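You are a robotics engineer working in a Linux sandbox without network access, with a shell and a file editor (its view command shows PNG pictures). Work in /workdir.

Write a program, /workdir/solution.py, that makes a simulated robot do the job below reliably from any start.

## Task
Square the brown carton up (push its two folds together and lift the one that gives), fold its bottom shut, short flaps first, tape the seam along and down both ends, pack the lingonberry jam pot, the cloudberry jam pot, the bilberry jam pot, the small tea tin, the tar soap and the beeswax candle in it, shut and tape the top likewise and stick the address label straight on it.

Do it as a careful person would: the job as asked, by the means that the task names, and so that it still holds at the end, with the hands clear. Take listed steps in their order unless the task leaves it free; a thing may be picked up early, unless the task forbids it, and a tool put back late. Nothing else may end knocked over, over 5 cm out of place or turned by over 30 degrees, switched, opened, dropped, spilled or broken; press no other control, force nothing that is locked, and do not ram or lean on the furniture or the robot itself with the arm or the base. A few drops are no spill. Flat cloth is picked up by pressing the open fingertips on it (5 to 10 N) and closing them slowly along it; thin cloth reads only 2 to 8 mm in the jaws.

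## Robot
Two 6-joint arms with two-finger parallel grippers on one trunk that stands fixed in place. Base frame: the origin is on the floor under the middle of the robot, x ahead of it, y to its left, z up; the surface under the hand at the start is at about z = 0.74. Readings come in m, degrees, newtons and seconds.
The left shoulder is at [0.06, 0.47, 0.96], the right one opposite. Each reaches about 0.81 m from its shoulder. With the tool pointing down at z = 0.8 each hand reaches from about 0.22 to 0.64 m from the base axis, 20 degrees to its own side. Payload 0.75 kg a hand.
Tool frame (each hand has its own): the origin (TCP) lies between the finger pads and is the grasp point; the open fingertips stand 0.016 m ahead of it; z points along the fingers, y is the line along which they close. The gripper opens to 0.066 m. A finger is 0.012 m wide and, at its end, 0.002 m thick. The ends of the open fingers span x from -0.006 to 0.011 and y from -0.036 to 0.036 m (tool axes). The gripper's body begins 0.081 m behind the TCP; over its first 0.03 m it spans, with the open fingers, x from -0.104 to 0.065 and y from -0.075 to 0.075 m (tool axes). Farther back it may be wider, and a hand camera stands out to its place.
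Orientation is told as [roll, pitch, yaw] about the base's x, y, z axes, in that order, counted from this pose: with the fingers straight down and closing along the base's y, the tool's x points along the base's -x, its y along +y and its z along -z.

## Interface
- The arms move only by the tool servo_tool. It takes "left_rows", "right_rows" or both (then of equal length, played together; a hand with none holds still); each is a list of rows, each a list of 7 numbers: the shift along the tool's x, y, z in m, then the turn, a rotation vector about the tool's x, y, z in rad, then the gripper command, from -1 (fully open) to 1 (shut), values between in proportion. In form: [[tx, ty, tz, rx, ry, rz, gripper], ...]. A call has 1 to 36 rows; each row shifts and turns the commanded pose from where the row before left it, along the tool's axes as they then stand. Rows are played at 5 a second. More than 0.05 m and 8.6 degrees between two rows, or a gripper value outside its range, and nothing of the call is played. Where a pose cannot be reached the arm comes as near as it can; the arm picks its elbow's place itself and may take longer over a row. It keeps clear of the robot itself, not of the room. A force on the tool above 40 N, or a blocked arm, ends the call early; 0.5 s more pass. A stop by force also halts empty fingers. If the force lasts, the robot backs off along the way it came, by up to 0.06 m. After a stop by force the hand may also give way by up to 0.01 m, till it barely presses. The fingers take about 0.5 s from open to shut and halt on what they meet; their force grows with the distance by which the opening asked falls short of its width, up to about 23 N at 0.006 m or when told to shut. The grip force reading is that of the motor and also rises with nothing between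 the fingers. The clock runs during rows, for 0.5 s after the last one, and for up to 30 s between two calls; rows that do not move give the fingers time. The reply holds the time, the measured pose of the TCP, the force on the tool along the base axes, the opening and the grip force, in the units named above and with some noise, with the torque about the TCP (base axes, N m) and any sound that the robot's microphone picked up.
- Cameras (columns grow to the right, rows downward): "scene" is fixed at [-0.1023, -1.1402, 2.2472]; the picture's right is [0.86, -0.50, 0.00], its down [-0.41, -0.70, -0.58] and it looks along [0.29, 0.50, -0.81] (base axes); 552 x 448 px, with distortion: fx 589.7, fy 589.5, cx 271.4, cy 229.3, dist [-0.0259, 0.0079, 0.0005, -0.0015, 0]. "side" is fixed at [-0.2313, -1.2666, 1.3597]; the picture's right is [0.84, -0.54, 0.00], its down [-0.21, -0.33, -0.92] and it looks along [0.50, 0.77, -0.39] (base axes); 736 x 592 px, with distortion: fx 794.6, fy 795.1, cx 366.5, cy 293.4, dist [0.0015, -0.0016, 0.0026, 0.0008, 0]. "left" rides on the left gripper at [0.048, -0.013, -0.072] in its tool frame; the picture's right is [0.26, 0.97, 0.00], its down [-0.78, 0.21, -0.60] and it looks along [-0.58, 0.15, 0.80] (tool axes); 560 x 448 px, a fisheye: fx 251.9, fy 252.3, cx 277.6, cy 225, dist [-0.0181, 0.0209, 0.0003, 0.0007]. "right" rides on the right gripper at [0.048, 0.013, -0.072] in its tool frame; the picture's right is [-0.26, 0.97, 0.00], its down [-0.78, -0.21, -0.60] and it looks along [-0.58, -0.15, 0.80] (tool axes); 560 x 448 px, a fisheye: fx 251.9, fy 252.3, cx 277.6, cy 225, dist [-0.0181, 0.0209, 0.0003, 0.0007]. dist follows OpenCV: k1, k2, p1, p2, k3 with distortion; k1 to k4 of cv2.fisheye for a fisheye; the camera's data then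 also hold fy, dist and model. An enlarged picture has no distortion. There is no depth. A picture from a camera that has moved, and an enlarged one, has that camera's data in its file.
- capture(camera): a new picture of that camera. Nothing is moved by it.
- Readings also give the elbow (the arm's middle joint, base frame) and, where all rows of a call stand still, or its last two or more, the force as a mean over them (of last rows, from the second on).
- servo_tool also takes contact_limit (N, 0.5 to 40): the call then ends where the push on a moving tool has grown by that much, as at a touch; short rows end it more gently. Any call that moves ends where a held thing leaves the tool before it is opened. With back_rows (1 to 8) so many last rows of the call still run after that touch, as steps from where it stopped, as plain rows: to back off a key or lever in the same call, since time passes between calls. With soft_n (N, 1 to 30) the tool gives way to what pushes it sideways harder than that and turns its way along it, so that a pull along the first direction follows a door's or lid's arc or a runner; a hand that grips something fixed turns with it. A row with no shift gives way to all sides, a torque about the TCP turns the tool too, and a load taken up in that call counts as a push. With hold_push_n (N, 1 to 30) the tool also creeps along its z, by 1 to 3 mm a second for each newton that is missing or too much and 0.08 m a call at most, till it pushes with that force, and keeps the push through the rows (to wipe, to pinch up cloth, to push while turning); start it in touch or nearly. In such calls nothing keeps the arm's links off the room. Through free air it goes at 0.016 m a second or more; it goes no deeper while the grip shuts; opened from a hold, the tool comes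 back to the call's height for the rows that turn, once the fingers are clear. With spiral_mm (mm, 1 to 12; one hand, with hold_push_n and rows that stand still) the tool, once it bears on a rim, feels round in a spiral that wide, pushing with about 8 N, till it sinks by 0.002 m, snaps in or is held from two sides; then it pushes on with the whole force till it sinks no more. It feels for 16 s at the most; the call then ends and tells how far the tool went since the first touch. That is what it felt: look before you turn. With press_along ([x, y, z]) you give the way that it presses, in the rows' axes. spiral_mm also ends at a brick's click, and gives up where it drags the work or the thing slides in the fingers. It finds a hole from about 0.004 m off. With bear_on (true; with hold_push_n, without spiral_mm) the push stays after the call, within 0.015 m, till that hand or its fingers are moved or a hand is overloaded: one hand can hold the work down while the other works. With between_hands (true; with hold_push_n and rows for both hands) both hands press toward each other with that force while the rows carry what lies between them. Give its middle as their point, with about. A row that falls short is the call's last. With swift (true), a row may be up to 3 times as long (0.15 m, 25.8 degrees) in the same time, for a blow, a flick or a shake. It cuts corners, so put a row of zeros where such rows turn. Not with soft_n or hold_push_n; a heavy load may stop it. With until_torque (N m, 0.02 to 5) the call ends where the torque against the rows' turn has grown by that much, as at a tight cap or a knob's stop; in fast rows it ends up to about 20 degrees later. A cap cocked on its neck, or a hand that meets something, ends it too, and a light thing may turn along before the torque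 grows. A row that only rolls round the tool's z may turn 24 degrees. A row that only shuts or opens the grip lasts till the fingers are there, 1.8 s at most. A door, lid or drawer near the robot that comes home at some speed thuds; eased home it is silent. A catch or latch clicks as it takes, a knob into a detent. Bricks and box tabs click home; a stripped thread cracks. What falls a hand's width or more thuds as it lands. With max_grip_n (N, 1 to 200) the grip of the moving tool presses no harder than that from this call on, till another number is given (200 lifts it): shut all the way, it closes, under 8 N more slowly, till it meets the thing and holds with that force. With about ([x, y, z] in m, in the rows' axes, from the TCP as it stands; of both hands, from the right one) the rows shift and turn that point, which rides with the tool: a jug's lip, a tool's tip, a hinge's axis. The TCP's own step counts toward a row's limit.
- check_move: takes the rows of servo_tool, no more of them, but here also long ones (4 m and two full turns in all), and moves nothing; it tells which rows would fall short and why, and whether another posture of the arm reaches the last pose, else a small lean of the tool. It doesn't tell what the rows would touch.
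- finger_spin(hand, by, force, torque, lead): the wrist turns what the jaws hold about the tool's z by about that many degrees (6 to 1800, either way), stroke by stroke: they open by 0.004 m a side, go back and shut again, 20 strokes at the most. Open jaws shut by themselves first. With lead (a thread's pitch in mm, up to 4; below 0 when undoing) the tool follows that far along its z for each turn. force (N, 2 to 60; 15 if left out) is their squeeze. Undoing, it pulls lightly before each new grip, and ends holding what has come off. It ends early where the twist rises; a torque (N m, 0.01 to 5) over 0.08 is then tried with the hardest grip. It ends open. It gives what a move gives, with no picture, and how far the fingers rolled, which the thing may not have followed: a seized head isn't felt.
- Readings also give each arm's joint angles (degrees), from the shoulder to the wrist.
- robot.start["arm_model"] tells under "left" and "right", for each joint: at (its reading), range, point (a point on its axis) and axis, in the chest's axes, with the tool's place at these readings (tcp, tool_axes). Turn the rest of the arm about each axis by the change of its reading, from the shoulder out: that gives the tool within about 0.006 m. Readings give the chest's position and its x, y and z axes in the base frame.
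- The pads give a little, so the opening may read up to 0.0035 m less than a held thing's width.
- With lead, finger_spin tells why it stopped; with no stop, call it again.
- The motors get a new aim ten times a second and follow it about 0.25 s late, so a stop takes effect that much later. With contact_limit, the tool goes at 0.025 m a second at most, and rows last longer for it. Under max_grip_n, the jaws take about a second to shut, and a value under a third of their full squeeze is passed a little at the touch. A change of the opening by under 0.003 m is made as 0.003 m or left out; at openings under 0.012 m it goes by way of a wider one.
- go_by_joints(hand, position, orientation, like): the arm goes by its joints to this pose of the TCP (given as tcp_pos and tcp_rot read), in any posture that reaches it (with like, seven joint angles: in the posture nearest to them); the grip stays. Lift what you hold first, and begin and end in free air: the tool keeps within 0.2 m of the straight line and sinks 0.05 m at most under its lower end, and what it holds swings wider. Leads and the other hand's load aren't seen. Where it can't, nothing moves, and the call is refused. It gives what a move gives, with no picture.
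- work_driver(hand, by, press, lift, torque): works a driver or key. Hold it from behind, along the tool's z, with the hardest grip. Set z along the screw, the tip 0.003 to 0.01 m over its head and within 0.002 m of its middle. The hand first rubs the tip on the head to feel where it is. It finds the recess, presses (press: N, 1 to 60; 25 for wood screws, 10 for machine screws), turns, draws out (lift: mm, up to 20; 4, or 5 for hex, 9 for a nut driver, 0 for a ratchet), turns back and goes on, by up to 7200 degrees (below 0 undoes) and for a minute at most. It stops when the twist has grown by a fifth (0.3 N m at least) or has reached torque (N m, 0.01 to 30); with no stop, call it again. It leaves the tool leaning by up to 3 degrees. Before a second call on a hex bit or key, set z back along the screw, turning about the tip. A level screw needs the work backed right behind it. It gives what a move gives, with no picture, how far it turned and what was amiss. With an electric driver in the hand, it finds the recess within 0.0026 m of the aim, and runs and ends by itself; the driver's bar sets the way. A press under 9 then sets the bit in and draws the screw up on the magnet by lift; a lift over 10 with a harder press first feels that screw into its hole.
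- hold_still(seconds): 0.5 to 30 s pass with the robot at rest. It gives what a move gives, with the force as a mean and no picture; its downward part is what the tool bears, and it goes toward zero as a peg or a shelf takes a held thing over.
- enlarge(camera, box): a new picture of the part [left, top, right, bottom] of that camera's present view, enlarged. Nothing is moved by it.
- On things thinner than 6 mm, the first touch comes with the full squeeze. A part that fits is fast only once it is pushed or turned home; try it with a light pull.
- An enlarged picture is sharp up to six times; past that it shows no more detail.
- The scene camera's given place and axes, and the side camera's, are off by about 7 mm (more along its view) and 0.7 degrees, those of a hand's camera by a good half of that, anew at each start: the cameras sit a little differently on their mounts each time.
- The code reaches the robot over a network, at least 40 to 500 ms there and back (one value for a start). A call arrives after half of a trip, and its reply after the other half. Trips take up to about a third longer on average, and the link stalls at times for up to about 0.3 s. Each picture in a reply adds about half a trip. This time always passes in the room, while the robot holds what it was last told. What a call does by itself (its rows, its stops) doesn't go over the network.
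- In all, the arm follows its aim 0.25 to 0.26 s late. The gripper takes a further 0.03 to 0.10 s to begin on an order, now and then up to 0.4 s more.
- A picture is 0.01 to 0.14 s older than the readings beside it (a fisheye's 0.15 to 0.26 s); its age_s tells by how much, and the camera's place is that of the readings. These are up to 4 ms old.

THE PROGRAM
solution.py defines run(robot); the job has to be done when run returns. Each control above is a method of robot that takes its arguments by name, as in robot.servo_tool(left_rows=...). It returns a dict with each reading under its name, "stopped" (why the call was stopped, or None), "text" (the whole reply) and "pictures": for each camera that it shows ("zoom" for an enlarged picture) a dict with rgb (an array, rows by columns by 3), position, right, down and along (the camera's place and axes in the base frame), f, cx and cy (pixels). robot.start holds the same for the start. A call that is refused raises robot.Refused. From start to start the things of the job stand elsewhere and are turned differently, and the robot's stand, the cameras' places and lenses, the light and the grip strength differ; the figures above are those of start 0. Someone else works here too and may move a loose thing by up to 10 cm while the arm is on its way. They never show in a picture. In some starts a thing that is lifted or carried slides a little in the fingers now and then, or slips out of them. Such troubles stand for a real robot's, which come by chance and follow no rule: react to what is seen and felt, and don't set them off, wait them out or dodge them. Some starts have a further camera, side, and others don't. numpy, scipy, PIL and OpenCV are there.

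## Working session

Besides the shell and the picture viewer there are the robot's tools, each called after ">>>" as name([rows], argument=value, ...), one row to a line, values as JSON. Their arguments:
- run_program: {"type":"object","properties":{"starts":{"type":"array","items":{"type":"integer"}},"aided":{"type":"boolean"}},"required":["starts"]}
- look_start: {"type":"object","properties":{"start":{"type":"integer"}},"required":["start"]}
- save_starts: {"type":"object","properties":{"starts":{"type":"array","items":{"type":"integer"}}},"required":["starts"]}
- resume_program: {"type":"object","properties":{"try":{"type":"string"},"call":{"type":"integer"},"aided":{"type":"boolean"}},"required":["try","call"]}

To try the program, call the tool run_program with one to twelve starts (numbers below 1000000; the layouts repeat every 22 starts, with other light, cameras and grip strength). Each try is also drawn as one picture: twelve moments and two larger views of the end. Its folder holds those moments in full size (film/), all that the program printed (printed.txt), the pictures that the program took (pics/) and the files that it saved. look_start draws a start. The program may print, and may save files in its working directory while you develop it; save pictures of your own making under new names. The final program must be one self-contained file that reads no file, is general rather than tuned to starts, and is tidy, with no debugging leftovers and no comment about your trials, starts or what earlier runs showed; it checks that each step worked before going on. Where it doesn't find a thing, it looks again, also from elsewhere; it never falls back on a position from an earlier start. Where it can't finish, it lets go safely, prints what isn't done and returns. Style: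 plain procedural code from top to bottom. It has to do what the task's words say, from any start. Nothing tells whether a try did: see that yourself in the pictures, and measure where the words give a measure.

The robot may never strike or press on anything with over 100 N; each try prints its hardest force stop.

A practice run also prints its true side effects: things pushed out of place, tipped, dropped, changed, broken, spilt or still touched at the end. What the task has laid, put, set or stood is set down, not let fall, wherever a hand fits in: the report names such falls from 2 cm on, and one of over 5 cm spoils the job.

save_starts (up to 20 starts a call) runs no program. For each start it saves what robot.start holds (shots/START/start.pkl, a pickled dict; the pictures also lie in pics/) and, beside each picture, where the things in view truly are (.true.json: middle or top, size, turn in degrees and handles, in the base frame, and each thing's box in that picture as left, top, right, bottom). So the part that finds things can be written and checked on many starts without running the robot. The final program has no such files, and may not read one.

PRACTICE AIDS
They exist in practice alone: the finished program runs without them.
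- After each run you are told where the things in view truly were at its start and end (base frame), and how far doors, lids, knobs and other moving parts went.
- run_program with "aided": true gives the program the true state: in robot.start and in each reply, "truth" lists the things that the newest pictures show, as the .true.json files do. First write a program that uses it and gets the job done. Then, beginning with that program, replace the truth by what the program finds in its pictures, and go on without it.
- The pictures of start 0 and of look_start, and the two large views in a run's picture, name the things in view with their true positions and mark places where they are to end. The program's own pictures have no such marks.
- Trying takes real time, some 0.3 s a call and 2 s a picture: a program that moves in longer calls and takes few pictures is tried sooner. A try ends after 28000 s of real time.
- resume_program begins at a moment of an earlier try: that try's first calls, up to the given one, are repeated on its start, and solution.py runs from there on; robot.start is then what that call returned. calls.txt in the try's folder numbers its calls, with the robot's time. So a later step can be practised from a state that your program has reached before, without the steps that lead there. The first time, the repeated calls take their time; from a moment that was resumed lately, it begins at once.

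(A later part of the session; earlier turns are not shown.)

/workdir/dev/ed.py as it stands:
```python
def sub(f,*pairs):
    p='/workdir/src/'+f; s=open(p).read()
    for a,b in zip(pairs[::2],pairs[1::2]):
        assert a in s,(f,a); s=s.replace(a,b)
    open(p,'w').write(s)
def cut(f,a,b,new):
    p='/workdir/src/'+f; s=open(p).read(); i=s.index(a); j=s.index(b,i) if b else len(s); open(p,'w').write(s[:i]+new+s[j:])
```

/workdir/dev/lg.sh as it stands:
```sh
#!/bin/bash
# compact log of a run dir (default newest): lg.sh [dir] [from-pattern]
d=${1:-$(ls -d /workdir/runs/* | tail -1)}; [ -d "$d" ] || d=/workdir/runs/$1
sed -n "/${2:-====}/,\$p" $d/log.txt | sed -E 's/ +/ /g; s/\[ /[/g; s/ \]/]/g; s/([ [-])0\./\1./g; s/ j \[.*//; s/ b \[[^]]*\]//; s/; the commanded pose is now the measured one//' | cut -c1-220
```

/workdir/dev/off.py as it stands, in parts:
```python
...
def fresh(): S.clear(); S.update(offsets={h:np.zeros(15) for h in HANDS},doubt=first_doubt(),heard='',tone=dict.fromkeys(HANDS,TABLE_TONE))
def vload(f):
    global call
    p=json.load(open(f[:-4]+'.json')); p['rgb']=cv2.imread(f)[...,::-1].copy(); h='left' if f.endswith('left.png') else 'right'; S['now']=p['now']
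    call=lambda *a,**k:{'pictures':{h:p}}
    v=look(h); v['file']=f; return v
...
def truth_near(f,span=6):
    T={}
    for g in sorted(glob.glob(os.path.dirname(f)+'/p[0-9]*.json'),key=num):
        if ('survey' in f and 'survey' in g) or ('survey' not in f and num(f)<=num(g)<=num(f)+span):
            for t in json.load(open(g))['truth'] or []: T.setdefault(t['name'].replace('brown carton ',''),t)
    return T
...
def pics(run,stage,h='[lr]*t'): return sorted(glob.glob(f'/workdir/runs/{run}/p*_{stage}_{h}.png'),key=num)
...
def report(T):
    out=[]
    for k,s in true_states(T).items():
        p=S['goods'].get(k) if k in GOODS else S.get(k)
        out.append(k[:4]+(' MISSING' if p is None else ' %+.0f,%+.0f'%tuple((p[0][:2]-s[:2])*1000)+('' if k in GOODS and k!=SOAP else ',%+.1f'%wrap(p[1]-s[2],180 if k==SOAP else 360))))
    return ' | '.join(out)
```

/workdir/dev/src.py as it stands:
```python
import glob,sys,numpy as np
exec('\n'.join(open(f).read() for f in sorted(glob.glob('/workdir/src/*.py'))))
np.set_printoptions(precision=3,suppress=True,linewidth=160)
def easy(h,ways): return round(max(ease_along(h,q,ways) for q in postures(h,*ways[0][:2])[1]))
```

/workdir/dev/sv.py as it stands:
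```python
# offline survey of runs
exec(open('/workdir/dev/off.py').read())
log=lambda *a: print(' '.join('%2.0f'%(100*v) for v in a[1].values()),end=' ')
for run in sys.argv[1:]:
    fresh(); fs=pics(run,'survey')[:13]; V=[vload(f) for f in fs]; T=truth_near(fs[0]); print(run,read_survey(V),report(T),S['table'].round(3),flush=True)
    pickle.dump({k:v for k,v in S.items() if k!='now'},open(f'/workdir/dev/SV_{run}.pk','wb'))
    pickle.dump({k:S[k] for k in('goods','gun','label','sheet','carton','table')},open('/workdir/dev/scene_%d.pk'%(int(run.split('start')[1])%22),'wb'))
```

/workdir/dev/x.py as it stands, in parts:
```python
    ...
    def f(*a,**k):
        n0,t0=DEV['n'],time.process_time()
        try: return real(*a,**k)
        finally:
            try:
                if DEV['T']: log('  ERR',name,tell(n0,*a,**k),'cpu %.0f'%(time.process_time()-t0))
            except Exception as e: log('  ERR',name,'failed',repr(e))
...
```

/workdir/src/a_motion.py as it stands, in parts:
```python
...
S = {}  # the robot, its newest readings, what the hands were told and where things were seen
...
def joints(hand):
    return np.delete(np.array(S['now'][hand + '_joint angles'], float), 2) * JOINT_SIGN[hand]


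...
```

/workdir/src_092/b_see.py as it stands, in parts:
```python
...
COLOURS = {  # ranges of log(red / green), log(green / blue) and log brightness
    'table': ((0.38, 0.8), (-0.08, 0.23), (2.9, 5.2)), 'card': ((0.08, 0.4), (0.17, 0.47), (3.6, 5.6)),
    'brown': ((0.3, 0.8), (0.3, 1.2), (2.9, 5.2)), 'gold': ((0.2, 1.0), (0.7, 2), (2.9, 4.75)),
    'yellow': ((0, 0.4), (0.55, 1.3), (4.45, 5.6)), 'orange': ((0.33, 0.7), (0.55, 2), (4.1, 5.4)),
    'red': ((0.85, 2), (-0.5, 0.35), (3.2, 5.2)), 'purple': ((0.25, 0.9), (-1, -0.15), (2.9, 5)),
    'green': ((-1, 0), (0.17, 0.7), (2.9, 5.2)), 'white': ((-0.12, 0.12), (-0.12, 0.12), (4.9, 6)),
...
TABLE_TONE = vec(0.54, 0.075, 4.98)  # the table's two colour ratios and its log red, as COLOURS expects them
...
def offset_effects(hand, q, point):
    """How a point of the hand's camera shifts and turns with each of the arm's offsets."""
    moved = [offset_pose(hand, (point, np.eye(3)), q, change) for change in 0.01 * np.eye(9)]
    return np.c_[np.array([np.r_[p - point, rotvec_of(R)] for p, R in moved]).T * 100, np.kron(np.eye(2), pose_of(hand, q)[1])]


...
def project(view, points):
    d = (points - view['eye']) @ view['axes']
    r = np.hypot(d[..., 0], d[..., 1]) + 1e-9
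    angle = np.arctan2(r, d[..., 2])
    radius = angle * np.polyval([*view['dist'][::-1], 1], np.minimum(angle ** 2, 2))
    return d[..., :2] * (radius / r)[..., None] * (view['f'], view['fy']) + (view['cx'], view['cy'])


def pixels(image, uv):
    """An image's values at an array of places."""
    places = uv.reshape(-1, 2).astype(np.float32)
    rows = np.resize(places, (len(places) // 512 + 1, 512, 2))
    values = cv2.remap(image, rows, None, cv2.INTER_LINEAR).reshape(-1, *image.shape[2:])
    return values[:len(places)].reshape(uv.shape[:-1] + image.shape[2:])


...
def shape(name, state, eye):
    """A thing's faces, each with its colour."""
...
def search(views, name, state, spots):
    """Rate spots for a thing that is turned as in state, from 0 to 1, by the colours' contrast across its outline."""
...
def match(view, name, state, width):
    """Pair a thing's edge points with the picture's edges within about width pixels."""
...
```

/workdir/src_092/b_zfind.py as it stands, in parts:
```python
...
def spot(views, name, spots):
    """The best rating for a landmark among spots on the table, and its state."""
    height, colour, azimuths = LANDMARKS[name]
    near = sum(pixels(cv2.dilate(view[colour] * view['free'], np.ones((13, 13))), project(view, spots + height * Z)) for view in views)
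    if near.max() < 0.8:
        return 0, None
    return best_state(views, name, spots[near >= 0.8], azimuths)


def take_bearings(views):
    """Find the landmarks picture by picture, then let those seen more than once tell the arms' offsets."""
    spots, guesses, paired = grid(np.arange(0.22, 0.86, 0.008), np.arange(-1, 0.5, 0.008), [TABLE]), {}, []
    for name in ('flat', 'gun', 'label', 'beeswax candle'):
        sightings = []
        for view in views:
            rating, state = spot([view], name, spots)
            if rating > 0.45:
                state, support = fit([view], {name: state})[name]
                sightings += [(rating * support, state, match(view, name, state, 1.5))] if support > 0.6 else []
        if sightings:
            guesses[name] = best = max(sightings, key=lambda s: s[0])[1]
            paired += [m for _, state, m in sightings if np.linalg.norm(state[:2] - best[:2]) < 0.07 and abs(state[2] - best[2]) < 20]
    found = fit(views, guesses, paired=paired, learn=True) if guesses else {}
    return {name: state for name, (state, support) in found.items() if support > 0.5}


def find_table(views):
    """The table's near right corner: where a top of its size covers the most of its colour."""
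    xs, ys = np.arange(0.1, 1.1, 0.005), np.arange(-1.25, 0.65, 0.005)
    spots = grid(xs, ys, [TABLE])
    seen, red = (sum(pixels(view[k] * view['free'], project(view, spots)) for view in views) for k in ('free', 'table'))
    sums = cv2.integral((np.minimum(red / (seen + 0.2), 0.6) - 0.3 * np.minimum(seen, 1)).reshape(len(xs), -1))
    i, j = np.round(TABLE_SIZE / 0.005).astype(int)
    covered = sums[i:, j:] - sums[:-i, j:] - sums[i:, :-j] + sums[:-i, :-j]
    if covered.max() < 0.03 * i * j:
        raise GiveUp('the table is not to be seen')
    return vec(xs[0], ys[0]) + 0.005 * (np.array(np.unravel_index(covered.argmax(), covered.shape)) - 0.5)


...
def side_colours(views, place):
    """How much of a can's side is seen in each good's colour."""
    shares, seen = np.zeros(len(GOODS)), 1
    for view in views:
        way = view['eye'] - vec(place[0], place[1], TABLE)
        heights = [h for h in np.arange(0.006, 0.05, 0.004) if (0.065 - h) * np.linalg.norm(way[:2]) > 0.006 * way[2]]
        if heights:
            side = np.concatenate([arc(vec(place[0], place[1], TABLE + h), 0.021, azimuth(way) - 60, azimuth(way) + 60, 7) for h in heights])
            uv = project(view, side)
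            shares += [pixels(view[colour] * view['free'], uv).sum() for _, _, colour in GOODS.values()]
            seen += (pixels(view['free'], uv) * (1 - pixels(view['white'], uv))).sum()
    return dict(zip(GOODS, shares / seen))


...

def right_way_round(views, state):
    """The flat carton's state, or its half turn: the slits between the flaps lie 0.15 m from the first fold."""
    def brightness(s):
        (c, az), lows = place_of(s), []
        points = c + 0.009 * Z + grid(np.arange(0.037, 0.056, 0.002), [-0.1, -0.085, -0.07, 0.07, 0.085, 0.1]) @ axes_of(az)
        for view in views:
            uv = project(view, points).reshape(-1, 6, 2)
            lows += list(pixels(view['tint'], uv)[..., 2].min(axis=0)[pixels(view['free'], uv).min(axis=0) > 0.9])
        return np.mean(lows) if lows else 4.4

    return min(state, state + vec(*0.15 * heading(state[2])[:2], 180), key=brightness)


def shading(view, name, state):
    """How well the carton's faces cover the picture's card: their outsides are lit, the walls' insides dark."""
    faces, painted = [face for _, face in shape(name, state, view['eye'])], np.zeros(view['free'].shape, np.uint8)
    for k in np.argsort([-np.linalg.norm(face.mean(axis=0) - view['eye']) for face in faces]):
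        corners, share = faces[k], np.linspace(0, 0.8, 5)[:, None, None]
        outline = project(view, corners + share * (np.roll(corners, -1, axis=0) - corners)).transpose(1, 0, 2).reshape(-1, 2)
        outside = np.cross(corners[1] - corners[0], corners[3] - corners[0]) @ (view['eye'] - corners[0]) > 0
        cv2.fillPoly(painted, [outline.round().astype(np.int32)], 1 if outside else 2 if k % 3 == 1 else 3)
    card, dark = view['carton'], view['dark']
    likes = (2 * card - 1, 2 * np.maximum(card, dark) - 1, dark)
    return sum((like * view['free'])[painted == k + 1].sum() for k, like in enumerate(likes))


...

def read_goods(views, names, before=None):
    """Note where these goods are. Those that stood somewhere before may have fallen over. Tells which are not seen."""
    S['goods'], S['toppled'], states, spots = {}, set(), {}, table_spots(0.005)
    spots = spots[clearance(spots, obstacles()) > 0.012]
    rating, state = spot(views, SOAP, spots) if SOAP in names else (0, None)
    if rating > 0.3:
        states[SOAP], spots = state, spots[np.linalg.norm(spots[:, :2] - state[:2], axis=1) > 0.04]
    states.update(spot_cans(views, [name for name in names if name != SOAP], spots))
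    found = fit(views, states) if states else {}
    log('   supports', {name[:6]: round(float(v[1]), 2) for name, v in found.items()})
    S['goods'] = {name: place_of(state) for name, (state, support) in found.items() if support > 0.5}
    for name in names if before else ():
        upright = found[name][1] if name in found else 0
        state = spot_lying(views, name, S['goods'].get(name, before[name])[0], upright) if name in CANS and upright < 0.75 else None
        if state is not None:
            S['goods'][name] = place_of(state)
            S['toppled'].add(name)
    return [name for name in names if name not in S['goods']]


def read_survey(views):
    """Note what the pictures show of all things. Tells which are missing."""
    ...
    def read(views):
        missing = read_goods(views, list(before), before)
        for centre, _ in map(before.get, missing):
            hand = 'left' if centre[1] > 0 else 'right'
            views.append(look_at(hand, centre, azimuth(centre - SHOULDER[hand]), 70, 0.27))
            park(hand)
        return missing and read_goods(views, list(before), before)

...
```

```bash
cd /workdir; cat src/b_see.py
```

```text
# ---------------------------------------------------------------- pictures

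COLOURS = {  # ranges of log(red / green), log(green / blue) and log brightness
    'table': ((0.38, 0.8), (-0.08, 0.23), (2.9, 5.2)), 'card': ((0.08, 0.4), (0.17, 0.47), (3.6, 5.6)),
    'brown': ((0.3, 0.8), (0.3, 1.2), (2.9, 5.2)), 'gold': ((0.2, 1.0), (0.7, 2), (2.9, 4.75)),
    'yellow': ((0, 0.4), (0.55, 1.3), (4.45, 5.6)), 'orange': ((0.33, 0.7), (0.55, 2), (4.1, 5.4)),
    'red': ((0.85, 2), (-0.5, 0.35), (3.2, 5.2)), 'purple': ((0.25, 0.9), (-1, -0.15), (2.9, 5)),
    'green': ((-1, 0), (0.17, 0.7), (2.9, 5.2)), 'white': ((-0.12, 0.12), (-0.12, 0.12), (4.9, 6)),
    'grey': ((-0.25, 0.15), (-0.3, 0.15), (2.9, 4.8))}
TABLE_TONE = vec(0.54, 0.075, 4.98)  # the table's two colour ratios and its log red, as COLOURS expects them
ARM_SPREAD = np.r_[0.9, 0.6, 0.6, 2.6, 2.2, 2.1, [0.015] * 3, [0.0035] * 3, [0.006] * 3]  # joints, foot, camera mount
PICTURE_SPREAD = np.r_[[0.0015] * 3, [0.005] * 3]
FINGER = np.array([(0.01, 0, 0.016), (-0.005, 0, 0.016), (-0.026, 0, -0.066), (0.017, 0.048, -0.04), (0.01, 0.05, -0.066)])


def offset_effects(hand, q, point):
    """How a point of the hand's camera shifts and turns with each of the arm's offsets."""
    moved = [offset_pose(hand, (point, np.eye(3)), q, change) for change in 0.01 * np.eye(9)]
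    return np.c_[np.array([np.r_[p - point, rotvec_of(R)] for p, R in moved]).T * 100, np.kron(np.eye(2), pose_of(hand, q)[1])]


def first_doubt():
    """The covariance of both arms' offsets before any picture: they cancel for a lowered tool ahead of its shoulder."""
    sureness = []
    for hand in HANDS:
        point = SHOULDER[hand] + vec(0.34, 0, -0.11)
        effects = offset_effects(hand, postures(hand, point, STRAIGHT_DOWN)[1][0], point)[:3] * (np.arange(15) < 9) / 0.002
        sureness.append(np.diag(ARM_SPREAD ** -2) + effects.T @ effects)
    return np.linalg.inv(block_diag(*sureness))


def place_camera(view, offsets, own=np.zeros(6)):
    eye, axes = offset_pose(view['hand'], view['read'], view['q'], offsets)
    error = view['effects'][:, 9:] @ offsets[9:] + own
    view['eye'], view['axes'] = eye + error[:3], spin(error[3:]) @ axes


def project(view, points):
    d = (points - view['eye']) @ view['axes']
    r = np.hypot(d[..., 0], d[..., 1]) + 1e-9
    angle = np.arctan2(r, d[..., 2])
    radius = angle * np.polyval([*view['dist'][::-1], 1], np.minimum(angle ** 2, 2))
    return d[..., :2] * (radius / r)[..., None] * (view['f'], view['fy']) + (view['cx'], view['cy'])


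def pixels(image, uv):
    """An image's values at an array of places."""
    places = uv.reshape(-1, 2).astype(np.float32)
    rows = np.resize(places, (len(places) // 512 + 1, 512, 2))
    values = cv2.remap(image, rows, None, cv2.INTER_LINEAR).reshape(-1, *image.shape[2:])
    return values[:len(places)].reshape(uv.shape[:-1] + image.shape[2:])


def sort_colours(view):
    """Rate each pixel for each colour, after taking out the camera's cast."""
    (r, g, b), tone = view['logs'], S['tone'][view['hand']]
    cast = TABLE_TONE - tone
    view['tint'] = np.dstack([r - g + cast[0] / tone[0] * (r - g), g - b + cast[1] / tone[0] * (r - g), (r + g + b) / 3 + 0.7 * cast[2]]).astype(np.float32)
    for name, ranges in COLOURS.items():
        low, high = np.float32(ranges).T
        view[name] = np.clip(np.minimum(view['tint'] - low, high - view['tint']).min(axis=2) / 0.08 + 0.5, 0, 1)
    view['thing'], view['carton'] = 1 - view['table'], np.maximum(view['card'], 0.6 * view['brown'])
    view['can'], view['dark'] = view['thing'] * (1 - view['card']), np.clip((4 - view['tint'][..., 2]) / 0.6, 0, 1) * view['thing']


def learn_casts(views):
    """Take each camera's colour cast from how it shows the table."""
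    spots = grid(np.arange(0.33, 0.62, 0.01), np.arange(-0.75, 0.15, 0.01), [TABLE])
    for hand in HANDS:
        samples = [pixels(view['logs'].transpose(1, 2, 0), project(view, spots))[pixels(view['free'], project(view, spots)) > 0.9]
                   for view in views if view['hand'] == hand]
        r, g, b = np.concatenate(samples).T
        reddish = (r - g > 0.25) & (g - b < 0.45 * (r - g))
        if reddish.sum() > 200:
            S['tone'][hand] = np.median(np.c_[r - g, g - b, r][reddish], axis=0)
    for view in views:
        sort_colours(view)


def look(hand):
    """A picture from a hand's camera, with its colours sorted and the fingers masked."""
    picture = call('capture', camera=hand)['pictures'][hand]
    logs = np.log(cv2.GaussianBlur(picture['rgb'].astype(np.float32), (0, 0), 0.9) + 10).transpose(2, 0, 1)
    eye, axes = np.array(picture['position'], float), np.array([picture[k] for k in ('right', 'down', 'along')], float).T
    view = dict(picture, hand=hand, q=joints(hand), read=(eye, axes), eye=eye, axes=axes,
                effects=offset_effects(hand, joints(hand), eye), logs=logs)
    rows, columns = np.indices(logs.shape[1:])
    free = ((np.hypot(columns - view['cx'], rows - view['cy']) < 1.1 * view['f']) & (rows < 405)).astype(np.uint8)
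    p, R = read_tool(hand)
    for side in (-1, 1):
        corners = project(view, p + ((FINGER + gap(hand) / 2 * Y) * (1, side, 1)) @ R.T)
        cv2.fillConvexPoly(free, cv2.convexHull(corners.astype(np.int32)), 0)
    view['free'] = cv2.erode(free, np.ones((13, 13)), borderValue=0).astype(np.float32)
    sort_colours(view)
    place_camera(view, S['offsets'][hand])
    return view


# ---------------------------------------------------------------- shapes
# A thing's state is its x, y and azimuth, and for the carton also the angles of its walls and flaps.

def arc(centre, radius, first, last, count):
    angles = np.radians(np.linspace(first, last, count))
    return centre + radius * np.c_[np.cos(angles), np.sin(angles), 0 * angles]


def cuboid_faces(centre, az, length, width, height):
    e, f = axes_of(az)
    foot = centre + np.outer((1, -1, -1, 1), length * e) + np.outer((1, 1, -1, -1), width * f)
    return [foot + height * Z] + [np.array([foot[k], foot[k - 1], foot[k - 1] + height * Z, foot[k] + height * Z]) for k in range(4)]


def can_faces(centre, radius, height, eye):
    """An upright cylinder's top and the part of its side that faces the eye."""
    way = (eye - centre)[:2]
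    half = math.degrees(math.acos(min(0.98, radius / np.linalg.norm(way))))
    front = arc(centre, radius, azimuth(way) - half, azimuth(way) + half, 9)
    return [arc(centre + height * Z, radius, 0, 342, 20), np.r_[front, front[::-1] + height * Z]]


def carton_faces(middle, e, f, wall_angle, flaps):
    """The walls and flaps of a tube along e x f. Flaps are counted round from the long wall at -f, upper end first."""
    w, long = np.cross(e, f), (LONG + 0.0015) * e
    short = (SHORT + 0.0015) * (math.cos(math.radians(wall_angle)) * e + math.sin(math.radians(wall_angle)) * f)
    corners, faces = [middle - short - long, middle - short + long, middle + short + long, middle + short - long], []
    for k in range(4):
        a, b, hinge = corners[k], corners[(k + 1) % 4], (0.048, 0.044)[k % 2] * w
        along = unit(b - a)
        faces.append(np.array([a - hinge, b - hinge, b + hinge, a + hinge]))
        for end, angle in ((1, math.radians(flaps[k])), (-1, math.radians(flaps[k + 4]))):
            out = FLAP * (math.cos(angle) * end * w + math.sin(angle) * np.cross(w, along))
            p, q = (a + 0.004 * along + end * hinge, b - 0.004 * along + end * hinge)[::end]
            faces.append(np.array([p, q, q + out, p + out]))
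    return faces


def shape(name, state, eye):
    """A thing's faces, each with its colour."""
    c, az = vec(state[0], state[1], TABLE), state[2]
    e, f = axes_of(az)
    if name == 'flat':
        return [('carton', cuboid_faces(c + along * e, az, length, width, height)[0])
                for along, length, width, height in ((-0.03, 0.075, 0.1235, 0.0075), (0.1506, 0.105, 0.1258, 0.0113))]
    if name == 'carton':
        return [('carton', face) for face in carton_faces(c + 0.003 * Z + SHORT * sloping(e, state[3]), e, Z, state[3], [0] * 8)]
    if name == 'box':
        flaps = [*state[4:8]] + [0 if S['crease'] == HIGH else 90] * 4
        return [('carton', face) for face in carton_faces(c + (S['crease'] - 0.048) * Z, e, f, state[3], flaps)]
    if name == 'gun':
        roll = c + 0.036 * e + 0.008 * f + 0.005 * Z
        reds = [arc(roll + 0.047 * Z, 0.036, 0, 342, 20), *cuboid_faces(c - 0.088 * e - 0.018 * f + 0.013 * Z, az, 0.063, 0.01, 0.027)]
        return [('orange', face) for face in can_faces(roll, 0.0555, 0.047, eye)] + [('red', face) for face in reds]
    if name in ('label', 'stuck'):
        return [('white', cuboid_faces(c, az, LABEL_END + 0.0018, 0.0395, LABEL_HEIGHT if name == 'label' else LOW)[0])]
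    if name == 'sheet':
        return [('white', c + 0.003 * Z + np.outer((1, -1, -1, 1), 0.21 * f) + np.outer((0, 0, 1, 1), 0.297 * sloping(e, 60)))]
    if name == SOAP:
        return [('card', face) for face in cuboid_faces(c, az, 0.033, 0.022, 0.026)]
    height, width, colour = GOODS[name.removeprefix('lying ')]
    colour = 'yellow' if colour == 'yellow' else 'can'
    if name in CANS:
        return [(colour, face) for face in can_faces(c + 0.002 * Z, width / 2, height - 0.0035, eye)]
    middle, T = c + width / 2 * Z, np.c_[Z, f, e if (eye - c) @ e > 0 else -e]
    return [(colour, middle + face @ T.T) for face in can_faces(-height / 2 * Z, width / 2, height, (eye - middle) @ T)]


def hidden(points, faces, eye):
    """Which points lie behind one of the four-cornered faces."""
    rays, behind = points - eye, np.zeros(len(points), bool)
    for corner, second, _, last in (face for face in faces if len(face) == 4):
        sides = np.array([second - corner, last - corner])
        normal, lengths = np.cross(*sides), np.linalg.norm(sides, axis=1)
        share = (corner - eye) @ normal / (rays @ normal + 1e-12)
        within = np.abs((eye + share[:, None] * rays - corner) @ sides.T / lengths - lengths / 2) < lengths / 2 + 0.002
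        behind |= within.all(axis=1) & (share > 0) & ((1 - share) * np.linalg.norm(rays, axis=1) > 0.006)
    return behind


def edge_points(view, name, state):
    """Points on a thing's edges that no face of its own hides, each with the way out of its face in the picture."""
    colours, faces = zip(*shape(name, state, view['eye']))
    corners, sizes = np.concatenate(faces), [len(face) for face in faces]
    following = np.concatenate([start + np.roll(np.arange(n), -1) for start, n in zip(np.cumsum([0] + sizes), sizes)])
    counts = np.ceil(np.linalg.norm(corners[following] - corners, axis=1) / 0.009 + 1e-6).astype(int)
    first = np.repeat(np.arange(len(corners)), counts)
    share = ((np.concatenate([np.arange(n) for n in counts]) + 0.5) / counts[first])[:, None]
    way, face = corners[following[first]] - corners[first], np.repeat(np.arange(len(faces)), sizes)[first]
    points = corners[first] + share * way
    uv = project(view, points)
    normal = (project(view, points + 0.01 * way) - uv)[:, ::-1] * (1, -1)
    covered, breadth = np.zeros(view['free'].shape, np.float32), np.zeros(len(faces))
    for k in range(len(faces)):
        outline = uv[face == k].astype(np.float32)
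        breadth[k] = 2 * cv2.contourArea(outline, oriented=True) / (cv2.arcLength(outline, True) + 1e-9)
        cv2.fillPoly(covered, [outline.round().astype(np.int32)], 1)
    normal *= np.sign(breadth)[face, None]
    normal /= np.linalg.norm(normal, axis=1)[:, None] + 1e-12
    edges = dict(first=first, second=following[first], share=share, point=points, uv=uv, normal=normal,
                 colour=np.array(colours)[face], breadth=np.abs(breadth)[face], rim=pixels(covered, uv + 3 * normal) < 0.5,
                 loose=(name in ('carton', 'box')) & (face % 3 > 0) & (first % 4 > 0))
    seen = ~hidden(points, faces, view['eye'])
    return {key: values[seen] for key, values in edges.items()}


def colour_at(view, colours, uv):
    values = np.zeros(uv.shape[:-1])
    for colour in set(colours):
        values[colours == colour] = pixels(view[colour], uv[colours == colour])
    return values


def pixel_gradient(view, points, normal):
    """How far points move along their normals in the picture as they are shifted along x, y and z."""
    return ((project(view, points + 1e-4 * np.eye(3)[:, None]) - project(view, points)) * normal).sum(axis=2).T * 1e4


def search(views, name, state, spots):
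    """Rate spots for a thing that is turned as in state, from 0 to 1, by the colours' contrast across its outline."""
    total, count = np.zeros(len(spots)), np.zeros(len(spots))
    for view in views:
        place_camera(view, S['offsets'][view['hand']])
        edges = edge_points(view, name, state)
        rim = np.flatnonzero(edges['rim'])
        rim = rim[::len(rim) // 40 + 1]
        out = pixel_gradient(view, edges['point'][rim], edges['normal'][rim])
        out *= (0.011 if name in ('flat', 'carton', 'box', 'sheet') else 0.005) / np.linalg.norm(out, axis=1)[:, None]
        eye, centre, places = (p[..., 0] + 1j * p[..., 1] for p in (view['eye'], state, spots))
        swing = np.exp(1j * np.angle((eye - places) / (eye - centre)) * (name in CANS))
        probes = (edges['point'][rim] + np.array([-out, 1.4 * out]))[..., None, :]
        flat = (probes[..., 0] + 1j * probes[..., 1] - centre) * swing + places
        inside, outside = project(view, np.stack([flat.real, flat.imag, probes[..., 2] + 0 * flat.real], axis=-1))
        seen = pixels(view['free'], inside) * pixels(view['free'], outside) / max(len(rim), 1)
        total += (seen * (colour_at(view, edges['colour'][rim], inside) - colour_at(view, edges['colour'][rim], outside))).sum(axis=0)
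        count += seen.sum(axis=0)
    return total / np.maximum(count, 0.8 + 0.1 * count)


def best_state(views, name, spots, azimuths, rest=()):
    """The best rating among spots and azimuths, and its state. A second round takes the outline as it looks there."""
    for _ in range(2):
        ratings = np.array([search(views, name, vec(*np.median(spots, axis=0)[:2], az, *rest), spots) for az in azimuths])
        row, column = np.unravel_index(ratings.argmax(), ratings.shape)
        state, spots = vec(*spots[column, :2], azimuths[row], *rest), spots[column] + grid(*2 * [np.arange(-0.015, 0.016, 0.005)], [0])
    return ratings.max(), state


def match(view, name, state, width):
    """Pair a thing's edge points with the picture's edges within about width pixels."""
    edges = edge_points(view, name, state)
    seen = pixels(view['free'], edges['uv']) > 0.9
    edges = {key: values[seen] for key, values in edges.items()}
    steps = np.arange(-2.5 * width - 2.5, 2.5 * width + 2.6, 0.5)
    line = edges['uv'][:, None] + steps[:, None] * edges['normal'][:, None]
    tint, colour = pixels(view['tint'], line), colour_at(view, edges['colour'], line)
    change = np.linalg.norm((tint[:, 5:-3] - tint[:, 3:-5]) * (1.5, 1.5, 0.7), axis=2)
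    peak = change[:, 1:-1] * (change[:, 1:-1] >= change[:, 2:]) * (change[:, 1:-1] > change[:, :-2])
    pull = peak ** 2 / (peak ** 2 + 0.1 ** 2) * (0.25 + 0.75 * colour[:, :-10]) * (1 - 0.55 * edges['rim'][:, None] * colour[:, 10:])
    pull *= np.exp(-0.5 * (steps[5:-5] / width) ** 2) * pixels(view['free'], line[:, 5:-5])
    offset = pull @ steps[5:-5] / (pull.sum(axis=1) + 1e-9)
    return dict(edges, view=view, name=name, target=edges['uv'] + offset[:, None] * edges['normal'],
                weight=pull.sum(axis=1) / (pull.sum(axis=1) + 0.25))


def linearise(m, state):
    """How far a match's points miss their targets, and how that changes with the state and with the camera's pose."""
    view, points = m['view'], []
    for change in np.r_[np.zeros((1, len(state))), 1e-5 * np.eye(len(state))]:
        corners = np.concatenate([face for _, face in shape(m['name'], state + change, view['eye'])])
        points.append(corners[m['first']] * (1 - m['share']) + corners[m['second']] * m['share'])
    g = pixel_gradient(view, points[0], m['normal'])
    miss = ((m['target'] - project(view, points[0])) * m['normal']).sum(axis=1)
    return miss, ((np.array(points[1:]) - points[0]) * g).sum(axis=2).T * 1e5, -np.c_[g, np.cross(points[0] - view['eye'], g)]


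def fit(views, guesses, widths=(7, 5, 3.5, 2.5, 2, 1.5), paired=None, learn=False):
    """Fit things to pictures together with the errors of the cameras' poses; with learn, keep what that tells about the arms.

    Gives each thing's state and the share of its outline that the pictures bear out."""
    spreads = [vec(0.03, 0.03, 15, 5, 12, 12, 12, 12)[:len(state)] for state in guesses.values()]
    start = np.concatenate([*S['offsets'].values(), np.zeros(6 * len(views)), *guesses.values()])
    sureness = block_diag(np.linalg.inv(S['doubt']), np.diag(np.concatenate([PICTURE_SPREAD] * len(views) + spreads) ** -2))
    ends = np.cumsum([15, 15] + [6] * len(views) + [len(state) for state in guesses.values()])
    slots = dict(zip([*HANDS, *map(id, views), *guesses], np.split(np.arange(len(start)), ends)))
    x = start.copy()
    for width in [*([None] * 4 if paired else []), *widths]:
        for view in views:
            place_camera(view, x[slots[view['hand']]], x[slots[id(view)]])
        matches = [match(view, name, x[slots[name]], width) for view in views for name in guesses] if width else paired
        H, b = sureness.copy(), sureness @ (start - x)
        for m in matches:
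            miss, by_state, by_camera = linearise(m, x[slots[m['name']]])
            J = np.c_[by_state, by_camera, by_camera @ m['view']['effects']]
            used = np.r_[slots[m['name']], slots[id(m['view'])], slots[m['view']['hand']]]
            weight = m['weight'] / (9 + 0.2 * np.mean(miss ** 2) if len(miss) and not width else 9)
            H[np.ix_(used, used)] += J.T @ (J * weight[:, None])
            b[used] += J.T @ (weight * miss)
        x = x + np.linalg.solve(H, b)
    if learn:
        S['offsets'] = {hand: x[slots[hand]] for hand in HANDS}
        S['doubt'] = np.linalg.inv(H)[:30, :30] + 0.005 * first_doubt()
    rims = {name: np.concatenate([m['weight'][m['rim']] for m in matches if m['name'] == name]) for name in guesses}
    return {name: (x[slots[name]], rims[name].sum() / (0.75 * len(rims[name]) + 3)) for name in guesses}
```

```bash
cd /workdir; cat > /tmp/mem.py <<'E'
import resource,time
exec(open('/workdir/dev/off.py').read())
log=lambda *a:None
def m(t): print(t,resource.getrusage(0).ru_maxrss//1024,'MB %.0f s'%time.process_time())
m('start'); fresh(); fs=pics('093_start34','survey')[:13]; V=[vload(f) for f in fs]; m('views')
for n in ('learn_casts','take_bearings','find_table','read_goods','right_way_round'):
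    def w(n=n,f=globals()[n]):
        def g(*a,**k):
            r=f(*a,**k); m(n); return r
        return g
    globals()[n]=w()
print(read_survey(V)); m('end'); print(report(truth_near(fs[0])))
E
python3 /tmp/mem.py; python3 dev/sv.py 093_start34 093_start35 | cut -c1-300
```

```text
start 99 MB 1 s
views 393 MB 2 s
learn_casts 403 MB 4 s
take_bearings 435 MB 21 s
right_way_round 435 MB 23 s
find_table 435 MB 23 s
read_goods 633 MB 35 s
[]
end 633 MB 36 s
cart -1,+1,+0.4 | ling -2,-0 | clou -4,-1 | bilb -3,+1 | smal -2,+0 | tar  -3,-2,+0.5 | bees -3,-1 | labe -3,-1,+0.2 | gun +1,+4,+0.6
97 91 87 94 88 93 093_start34 [] cart -1,+1,+0.4 | ling -2,-0 | clou -4,-1 | bilb -3,+1 | smal -2,+0 | tar  -3,-2,+0.5 | bees -3,-1 | labe -3,-1,+0.2 | gun +1,+4,+0.6 [ 0.308 -0.852]
94 94 92 88 95 89 093_start35 [] cart -3,+1,+0.3 | ling -2,+1 | clou -3,+0 | bilb -3,-0 | smal -3,+1 | tar  -2,+1,-1.1 | bees -3,+0 | labe -3,+0,-0.3 | gun -1,+3,+0.8 [ 0.258 -1.098]
```

```bash
cd /workdir; python3 - <<'E'
exec(open('/workdir/dev/ed.py').read())
sub('b_see.py','''    """An image's values at an array of places."""''','''    """An image's values at an array of places. Ratings are stored as bytes and read from 0 to 1."""''',
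"    return values[:len(places)].reshape(uv.shape[:-1] + image.shape[2:])","    return values[:len(places)].reshape(uv.shape[:-1] + image.shape[2:]) / np.float32(255 if image.dtype == np.uint8 else 1)")
cut('b_see.py','def sort_colours(view):','def learn_casts','''def log_colours(view):
    return np.log(cv2.GaussianBlur(view['rgb'].astype(np.float32), (0, 0), 0.9) + 10)


def sort_colours(view):
    """Rate each pixel for each colour, after taking out the camera's cast."""
    (r, g, b), tone, rated = cv2.split(log_colours(view)), S['tone'][view['hand']], {}
    cast = TABLE_TONE - tone
    tint = np.dstack([r - g + cast[0] / tone[0] * (r - g), g - b + cast[1] / tone[0] * (r - g), (r + g + b) / 3 + 0.7 * cast[2]])
    view['tint'] = tint = tint.astype(np.float32)
    for name, ranges in COLOURS.items():
        low, high = np.float32(ranges).T
        rated[name] = np.clip(np.minimum(tint - low, high - tint).min(axis=2) / 0.08 + 0.5, 0, 1)
    thing = 1 - rated['table']
    rated.update(carton=np.maximum(rated['card'], 0.6 * rated['brown']), can=thing * (1 - rated['card']),
                 dark=np.clip((4 - tint[..., 2]) / 0.6, 0, 1) * thing)
    view.update({name: np.uint8(255 * rating + 0.5) for name, rating in rated.items()})


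def in_sight(view, colour):
    """A colour's rating where neither the fingers nor the picture's rim are in the way."""
    return view[colour] * view['free'] / 255


''')
sub('b_see.py',"pixels(view['logs'].transpose(1, 2, 0), project","pixels(log_colours(view), project",
"    logs = np.log(cv2.GaussianBlur(picture['rgb'].astype(np.float32), (0, 0), 0.9) + 10).transpose(2, 0, 1)\n","",
"""    view = dict(picture, hand=hand, q=joints(hand), read=(eye, axes), eye=eye, axes=axes,
                effects=offset_effects(hand, joints(hand), eye), logs=logs)
    rows, columns = np.indices(logs.shape[1:])""","""    view = dict(picture, hand=hand, q=joints(hand), read=(eye, axes), eye=eye, axes=axes, effects=offset_effects(hand, joints(hand), eye))
    rows, columns = np.indices(picture['rgb'].shape[:2])""",
"""    total, count = np.zeros(len(spots)), np.zeros(len(spots))
""","""    if len(spots) > 4000:
        return np.concatenate([search(views, name, state, part) for part in np.array_split(spots, 2)])
    total, count = np.zeros(len(spots)), np.zeros(len(spots))
""")
sub('b_zfind.py',"cv2.dilate(view[colour] * view['free'],","cv2.dilate(in_sight(view, colour),",
"""    seen, red = (sum(pixels(view[k] * view['free'], project(view, spots)) for view in views) for k in ('free', 'table'))
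""","""    seen = sum(pixels(view['free'], project(view, spots)) for view in views)
    red = sum(pixels(in_sight(view, 'table'), project(view, spots)) for view in views)
""","pixels(view[colour] * view['free'], uv).sum()","pixels(view[colour], uv) @ pixels(view['free'], uv)",
"card, dark = view['carton'], view['dark']","card, dark = view['carton'] / 255, view['dark'] / 255")
E
grep -n "'thing'\|'gold'\|'grey'\|'logs'" src/*.py dev/off.py dev/cases.py | cut -c1-160; cat dev/off.py | head -40; python3 /tmp/mem.py | tail -3
```

```text
src/b_see.py:5:    'brown': ((0.3, 0.8), (0.3, 1.2), (2.9, 5.2)), 'gold': ((0.2, 1.0), (0.7, 2), (2.9, 4.75)),
src/b_see.py:9:    'grey': ((-0.25, 0.15), (-0.3, 0.15), (2.9, 4.8))}
# offline harness: real perception code on saved pictures
exec(open('/workdir/dev/src.py').read()); sys.path.insert(0,'/workdir/dev'); from mont import mont
import json,pickle,os,time
def fresh(): S.clear(); S.update(offsets={h:np.zeros(15) for h in HANDS},doubt=first_doubt(),heard='',tone=dict.fromkeys(HANDS,TABLE_TONE))
def vload(f):
    global call
    p=json.load(open(f[:-4]+'.json')); p['rgb']=cv2.imread(f)[...,::-1].copy(); h='left' if f.endswith('left.png') else 'right'; S['now']=p['now']
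    call=lambda *a,**k:{'pictures':{h:p}}
    v=look(h); v['file']=f; return v
def num(f): return int(os.path.basename(f).split('_')[0][1:])
def truth_near(f,span=6):
    T={}
    for g in sorted(glob.glob(os.path.dirname(f)+'/p[0-9]*.json'),key=num):
        if ('survey' in f and 'survey' in g) or ('survey' not in f and num(f)<=num(g)<=num(f)+span):
            for t in json.load(open(g))['truth'] or []: T.setdefault(t['name'].replace('brown carton ',''),t)
    return T
def draw(v,states,k=2):
    im=cv2.resize(v['rgb'][...,::-1],None,fx=k,fy=k,interpolation=cv2.INTER_CUBIC); fr=cv2.resize(v['free'],None,fx=k,fy=k); im[fr<.5]=im[fr<.5]*0.6
    for n,s in states.items():
        m=match(v,n,s,1.5)
        for (u,w),g,r in zip(m['uv'],m['weight'],m['rim']): cv2.circle(im,(int((u+.5)*k),int((w+.5)*k)),2 if r else 1,(255,255,0) if g>.4 else (255,0,255),-1)
    return im
def pics(run,stage,h='[lr]*t'): return sorted(glob.glob(f'/workdir/runs/{run}/p*_{stage}_{h}.png'),key=num)
def log(*a): print(*a)
def true_states(T):
    o={}
    for n,t in T.items():
        k={'red tape gun':'gun','address label':'label','brown carton':'carton'}.get(n,n)
        if k in GOODS or k in('gun','label','carton'): o[k]=vec(*t['centre'][:2],t['yaw']+90*(k=='label'))
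    return o
def report(T):
    out=[]
    for k,s in true_states(T).items():
        p=S['goods'].get(k) if k in GOODS else S.get(k)
        out.append(k[:4]+(' MISSING' if p is None else ' %+.0f,%+.0f'%tuple((p[0][:2]-s[:2])*1000)+('' if k in GOODS and k!=SOAP else ',%+.1f'%wrap(p[1]-s[2],180 if k==SOAP else 360))))
    return ' | '.join(out)
[]
end 258 MB 33 s
cart -1,+1,+0.4 | ling -2,-0 | clou -4,-1 | bilb -3,+1 | smal -2,+0 | tar  -3,-2,+0.5 | bees -3,-1 | labe -3,-1,+0.2 | gun +1,+4,+0.5
```

```bash
cd /workdir; dev/lg.sh 093_start26 '==== pack\|====  pack' | grep -v "look_round\|detour" | cut -c1-200 | head -70
```

```text
==== pack 432 t955 06:34:50
[433] t961 T slide_box:2021 r p [.319 -.245 .967] e [-4 -3 -5] [-1 1 0] F [-6 -5 -2] gap 66
[434] t963 slide_box:2022 r p [.325 -.242 .94] e [2 0 -2] [0 0 0] F [2 2 5] gap 66
[435] t966 slide_box:2024 r p [.322 -.242 .844] e [-2 0 2] [0 0 0] F [1 1 4] gap 66
[436] t968 slide_box:2025 r p [.322 -.242 .843] e [-2 -1 1] [0 0 0] F [-1 -2 4] gap 3
[437] t971 slide_box:2026 r p [.364 -.319 .843] e [-4 7 1] [0 0 0] F [2 5 4] gap 3
[438] t972 slide_box:2028 r p [.366 -.325 .843] e [-1 2 1] [0 0 1] F [0 4 2] gap 3
[439] t975 slide_box:2029 r p [.366 -.325 .843] e [-2 2 1] [0 0 1] F [-3 0 -1] gap 40
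[440] t977 lift_off:1296 r p [.365 -.33 .96] e [-2 -3 -12] [-1 1 0] F [1 0 -6] gap 40
[441] t980 T look_at:877 l p [.224 -.095 1.083] e [-3 2 -11] [2 1 0] F [-2 14 -4] gap 65
[443] t983 travel:306 r p [.365 -.33 .962] e [-2 -3 -10] [-1 1 0] F [-5 -2 -2] gap 66
[444] t985 T look_at:877 r p [.247 -.366 1.12] e [2 0 -2] [0 0 0] F [4 2 4] gap 66
[446] t988 T park:1092 l p [.363 .319 1.052] e [3 -1 -8] [1 1 0] F [8 -4 2] gap 65
 box [.368 -.248 -1.44 92.196 1.484 .421 1.475 6.282] .94
 ERR find_box -7,+0,-.4 tilt 90 f0/-0 n6/0 l1/-0 r1/1 at [.368 -.248] -1 cpu 3
[447] t994 T pick_up:1113 r p [.443 -.706 .962] e [-5 3 -7] [1 1 0] F [-10 5 -1] gap 66
[448] t996 pick_up:1114 r p [.448 -.715 .886] e [0 3 -3] [0 0 0] F [1 -2 5] gap 66
 good lingonberry jam pot [.446 -.729 45.] .85
 ERR find_good ling +1,-1 cpu 0
[450] t999 pick_up:1121 r p [.443 -.723 .837] e [-2 2 -2] [0 1 0] F [2 -2 4] gap 66
[451] t1000 pick_up:1123 r p [.446 -.725 .799] e [0 3 -1] [0 0 0] F [-3 1 4] gap 66
[452] t1003 pick_up:1124 r p [.446 -.726 .799] e [0 2 -1] [0 0 0] F [3 0 5] gap 47
[453] t1005 carry:1134 r p [.438 -.725 .822] e [-7 4 -8] [1 2 0] F [0 0 -8] gap 47
[454] t1011 carry:1136 r p [.412 -.277 1.004] e [5 -2 5] [-2 1 0] F [9 8 0] gap 47
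[455] t1014 pack_good:1232 r p [.405 -.277 .866] e [-2 -2 17] [0 -1 0] F [1 1 3] gap 47
[456] t1016 pack_good:1234 r p [.414 -.283 .816] e [-1 0 -2] [0 0 0] F [-2 -1 2] gap 47
[457] t1019 pack_good:1235 r p [.414 -.283 .816] e [-1 0 -2] [0 0 0] F [-2 -2 0] gap 58
[458] t1022 pack_good:1237 r p [.408 -.276 1.006] e [1 -1 -13] [-1 1 0] F [0 0 -7] gap 58
[460] t1025 travel:306 r p [.408 -.275 1.007] e [1 0 -12] [-1 1 0] F [0 1 0] gap 66
[461] t1028 T look_at:877 r p [.245 -.365 1.12] e [1 0 -2] [0 0 0] F [5 3 5] gap 66
 box [.372 -.248 -1.492 92.683 3.426 -.655 -2.075 5.796] .96
 ERR find_box -3,+0,-.5 tilt 90 f-1/-0 n6/0 l-2/-0 r3/1 at [.372 -.248] -1 cpu 3
[463] t1036 T pick_up:1113 r p [.267 -.628 .968] e [-1 1 -1] [0 0 0] F [1 0 2] gap 66
[464] t1038 pick_up:1114 r p [.26 -.629 .89] e [0 2 1] [0 0 0] F [1 0 5] gap 66
 good cloudberry jam pot [.249 -.636 -255.] .9
 ERR find_good clou -1,+0 cpu 0
[466] t1041 pick_up:1121 r p [.254 -.635 .841] e [1 0 1] [0 0 0] F [1 -1 5] gap 66
[467] t1043 pick_up:1123 r p [.249 -.637 .801] e [-1 -1 1] [0 0 0] F [2 0 4] gap 66
[468] t1045 pick_up:1124 r p [.248 -.636 .8] e [-1 0 0] [0 0 0] F [0 1 9] gap 47
[469] !! ['stopped in row 4 (right hand): the held thing left the tool']
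[469] t1047 carry:1134 r p [.243 -.634 .836] e [0 0 0] [0 0 0] F [-2 2 1] gap 0
[470] t1051 carry:1144 r p [.243 -.635 .836] e [0 -1 0] [0 0 0] F [-2 1 1] gap 65
[471] t1053 carry:1145 r p [.255 -.629 .883] e [-3 4 -6] [1 1 0] F [0 1 -7] gap 65
[472] t1055 back_off:1101 r p [.255 -.629 .884] e [-3 4 -6] [1 1 0] F [0 0 -6] gap 65
[473] t1056 back_off:1102 r p [.256 -.629 .884] e [-3 4 -6] [1 1 0] F [0 -1 -6] gap 65
 good cloudberry jam pot [.241 -.632 -255.] .86
 ERR find_good clou -1,-1 cpu 0
[475] t1059 back_off:1104 r p [.265 -.628 .965] e [-2 4 -4] [0 1 0] F [0 -1 -6] gap 65
[476] t1060 T pick_up:1113 r p [.259 -.627 .965] e [1 1 -4] [1 1 0] F [9 -3 1] gap 65
[477] t1062 pick_up:1114 r p [.25 -.629 .888] e [0 0 -1] [0 0 0] F [1 -1 5] gap 65
 good cloudberry jam pot [.241 -.631 -255.] .9
 ERR find_good clou -1,-0 cpu 0
[479] t1065 pick_up:1121 r p [.245 -.631 .84] e [0 0 0] [0 0 0] F [2 -1 4] gap 65
[480] t1066 pick_up:1123 r p [.243 -.63 .801] e [2 1 1] [0 0 0] F [1 0 4] gap 65
[481] t1069 pick_up:1124 r p [.243 -.63 .8] e [2 1 0] [0 0 0] F [3 0 9] gap 47
[482] t1071 carry:1134 r p [.236 -.626 .837] e [-6 5 7] [1 2 0] F [0 0 -9] gap 47
[483] !! ['stopped in row 5 (right hand): the held thing left the tool']
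[483] t1073 carry:1136 r p [.255 -.628 .943] e [0 0 0] [0 0 0] F [-2 1 0] gap 0
[484] !! ['heard: crash']
[484] t1076 carry:1144 r p [.255 -.628 .943] e [0 0 0] [0 0 0] F [-2 1 0] gap 66
[485] t1078 carry:1145 r p [.249 -.627 .987] e [-1 1 -5] [0 1 0] F [2 -1 -6] gap 66
[486] t1080 back_off:1101 r p [.25 -.628 .987] e [-1 1 -5] [0 1 0] F [1 0 -4] gap 66
[487] t1082 back_off:1102 r p [.253 -.631 .892] e [2 -2 2] [0 0 0] F [1 0 4] gap 66
 good cloudberry jam pot [.231 -.631 -255.] .09
 ERR find_good clou -2849,+4350 TILT 101 cpu 0
[489] t1085 back_off:1104 r p [.255 -.628 .961] e [-4 -1 -8] [0 1 0] F [0 -1 -6] gap 66
[490] t1088 T park:1092 r p [.358 -.471 1.054] e [-2 -1 -6] [0 1 0] F [-7 0 -6] gap 66
[501] t1105 T park:1092 l p [.363 .318 1.052] e [3 -2 -8] [0 1 0] F [9 -6 2] gap 65
[518] t1132 T park:1092 r p [.363 -.469 1.054] e [3 1 -6] [0 1 0] F [10 0 2] gap 66
 supports {'tar so': .8, 'cloudb': .4, 'bilber': .78, 'small ': .92, 'beeswa': .85}
```

```bash
cd /workdir; python3 - <<'E'
import glob,re
for d in sorted(glob.glob('runs/0[6-9]*')):
    try: L=open(d+'/log.txt').read().split('\n')
    except: continue
    st=''; good=''; n=0; ev=[]
    for i,l in enumerate(L):
        if l.startswith('===='): st=l.split()[1]
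        m=re.match(r' +good (\w+)',l)
        if m: good=m[1][:4]
        if re.search(r'(pick_up|take_gun|lift_tube|lift_good):\d+ . p.*gap ([1-5]\d|\d) ',l): n+=1; z0=float(re.search(r' p \[([^]]*)\]',l)[1].split()[2])
        if 'left the tool' in l:
            z=re.search(r'(\w+):\d+ (.) p \[([^]]*)\]',L[i+1]); ev.append('%s %s #%d %s %s %s dz%.0f'%(st[:5],good if st[:4] in('clea','pack') else '',n,re.search(r'row \d+',l)[0],z[1],z[2],1000*(float(z[3].split()[2])-z0)))
    if ev: print(d[5:],n,ev)
E
```

```text
071_start13 13 ['clear  #7 row 4 shift_good r dz61', 'clear  #8 row 4 shift_good r dz57', 'clear  #9 row 4 shift_good r dz58', 'clear  #10 row 4 shift_good r dz57', 'clear  #11 row 4 shift_good r dz63', 'clear  #12 row 4 shift_good r dz57', 'clear  #13 row 4 shift_good r dz58']
075_start1 27 ['pack  #18 row 3 lift_good l dz17', 'pack  #26 row 3 lift_good l dz16']
076_start2 22 ['clear  #8 row 7 lift_good r dz99', 'clear  #12 row 3 lift_good r dz25', 'clear  #15 row 3 lift_good r dz38', 'clear  #17 row 3 lift_good r dz33', 'clear  #19 row 3 lift_good r dz34']
076_start8 10 ['clear  #2 row 7 shift_good r dz24']
079_start14 10 ['clear  #7 row 7 lift_good r dz96']
081_start14 20 ['pack  #11 row 4 pack_good r dz109']
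083_start14 31 ['pack  #28 row 4 lift_good r dz37']
084_start13 43 ['clear  #1 row 7 lift_good l dz111']
084_start14 35 ['pack  #29 row 4 lift_good r dz35']
085_start14 34 ['pack  #19 row 4 pack_good r dz100']
089_start11 27 ['pack tar #21 row 4 carry r dz27', 'pack tar #22 row 4 carry r dz25']
089_start14 16 ['pack smal #16 row 4 carry r dz37']
092_start18 2 ['clear bees #2 row 8 carry r dz117']
093_start26 16 ['clear ling #4 row 8 carry r dz114', 'pack clou #15 row 4 carry r dz36', 'pack clou #16 row 5 carry r dz143']
093_start32 26 ['pack clou #15 row 4 carry r dz28']
093_start37 25 ['pack ling #15 row 8 carry r dz194']
```

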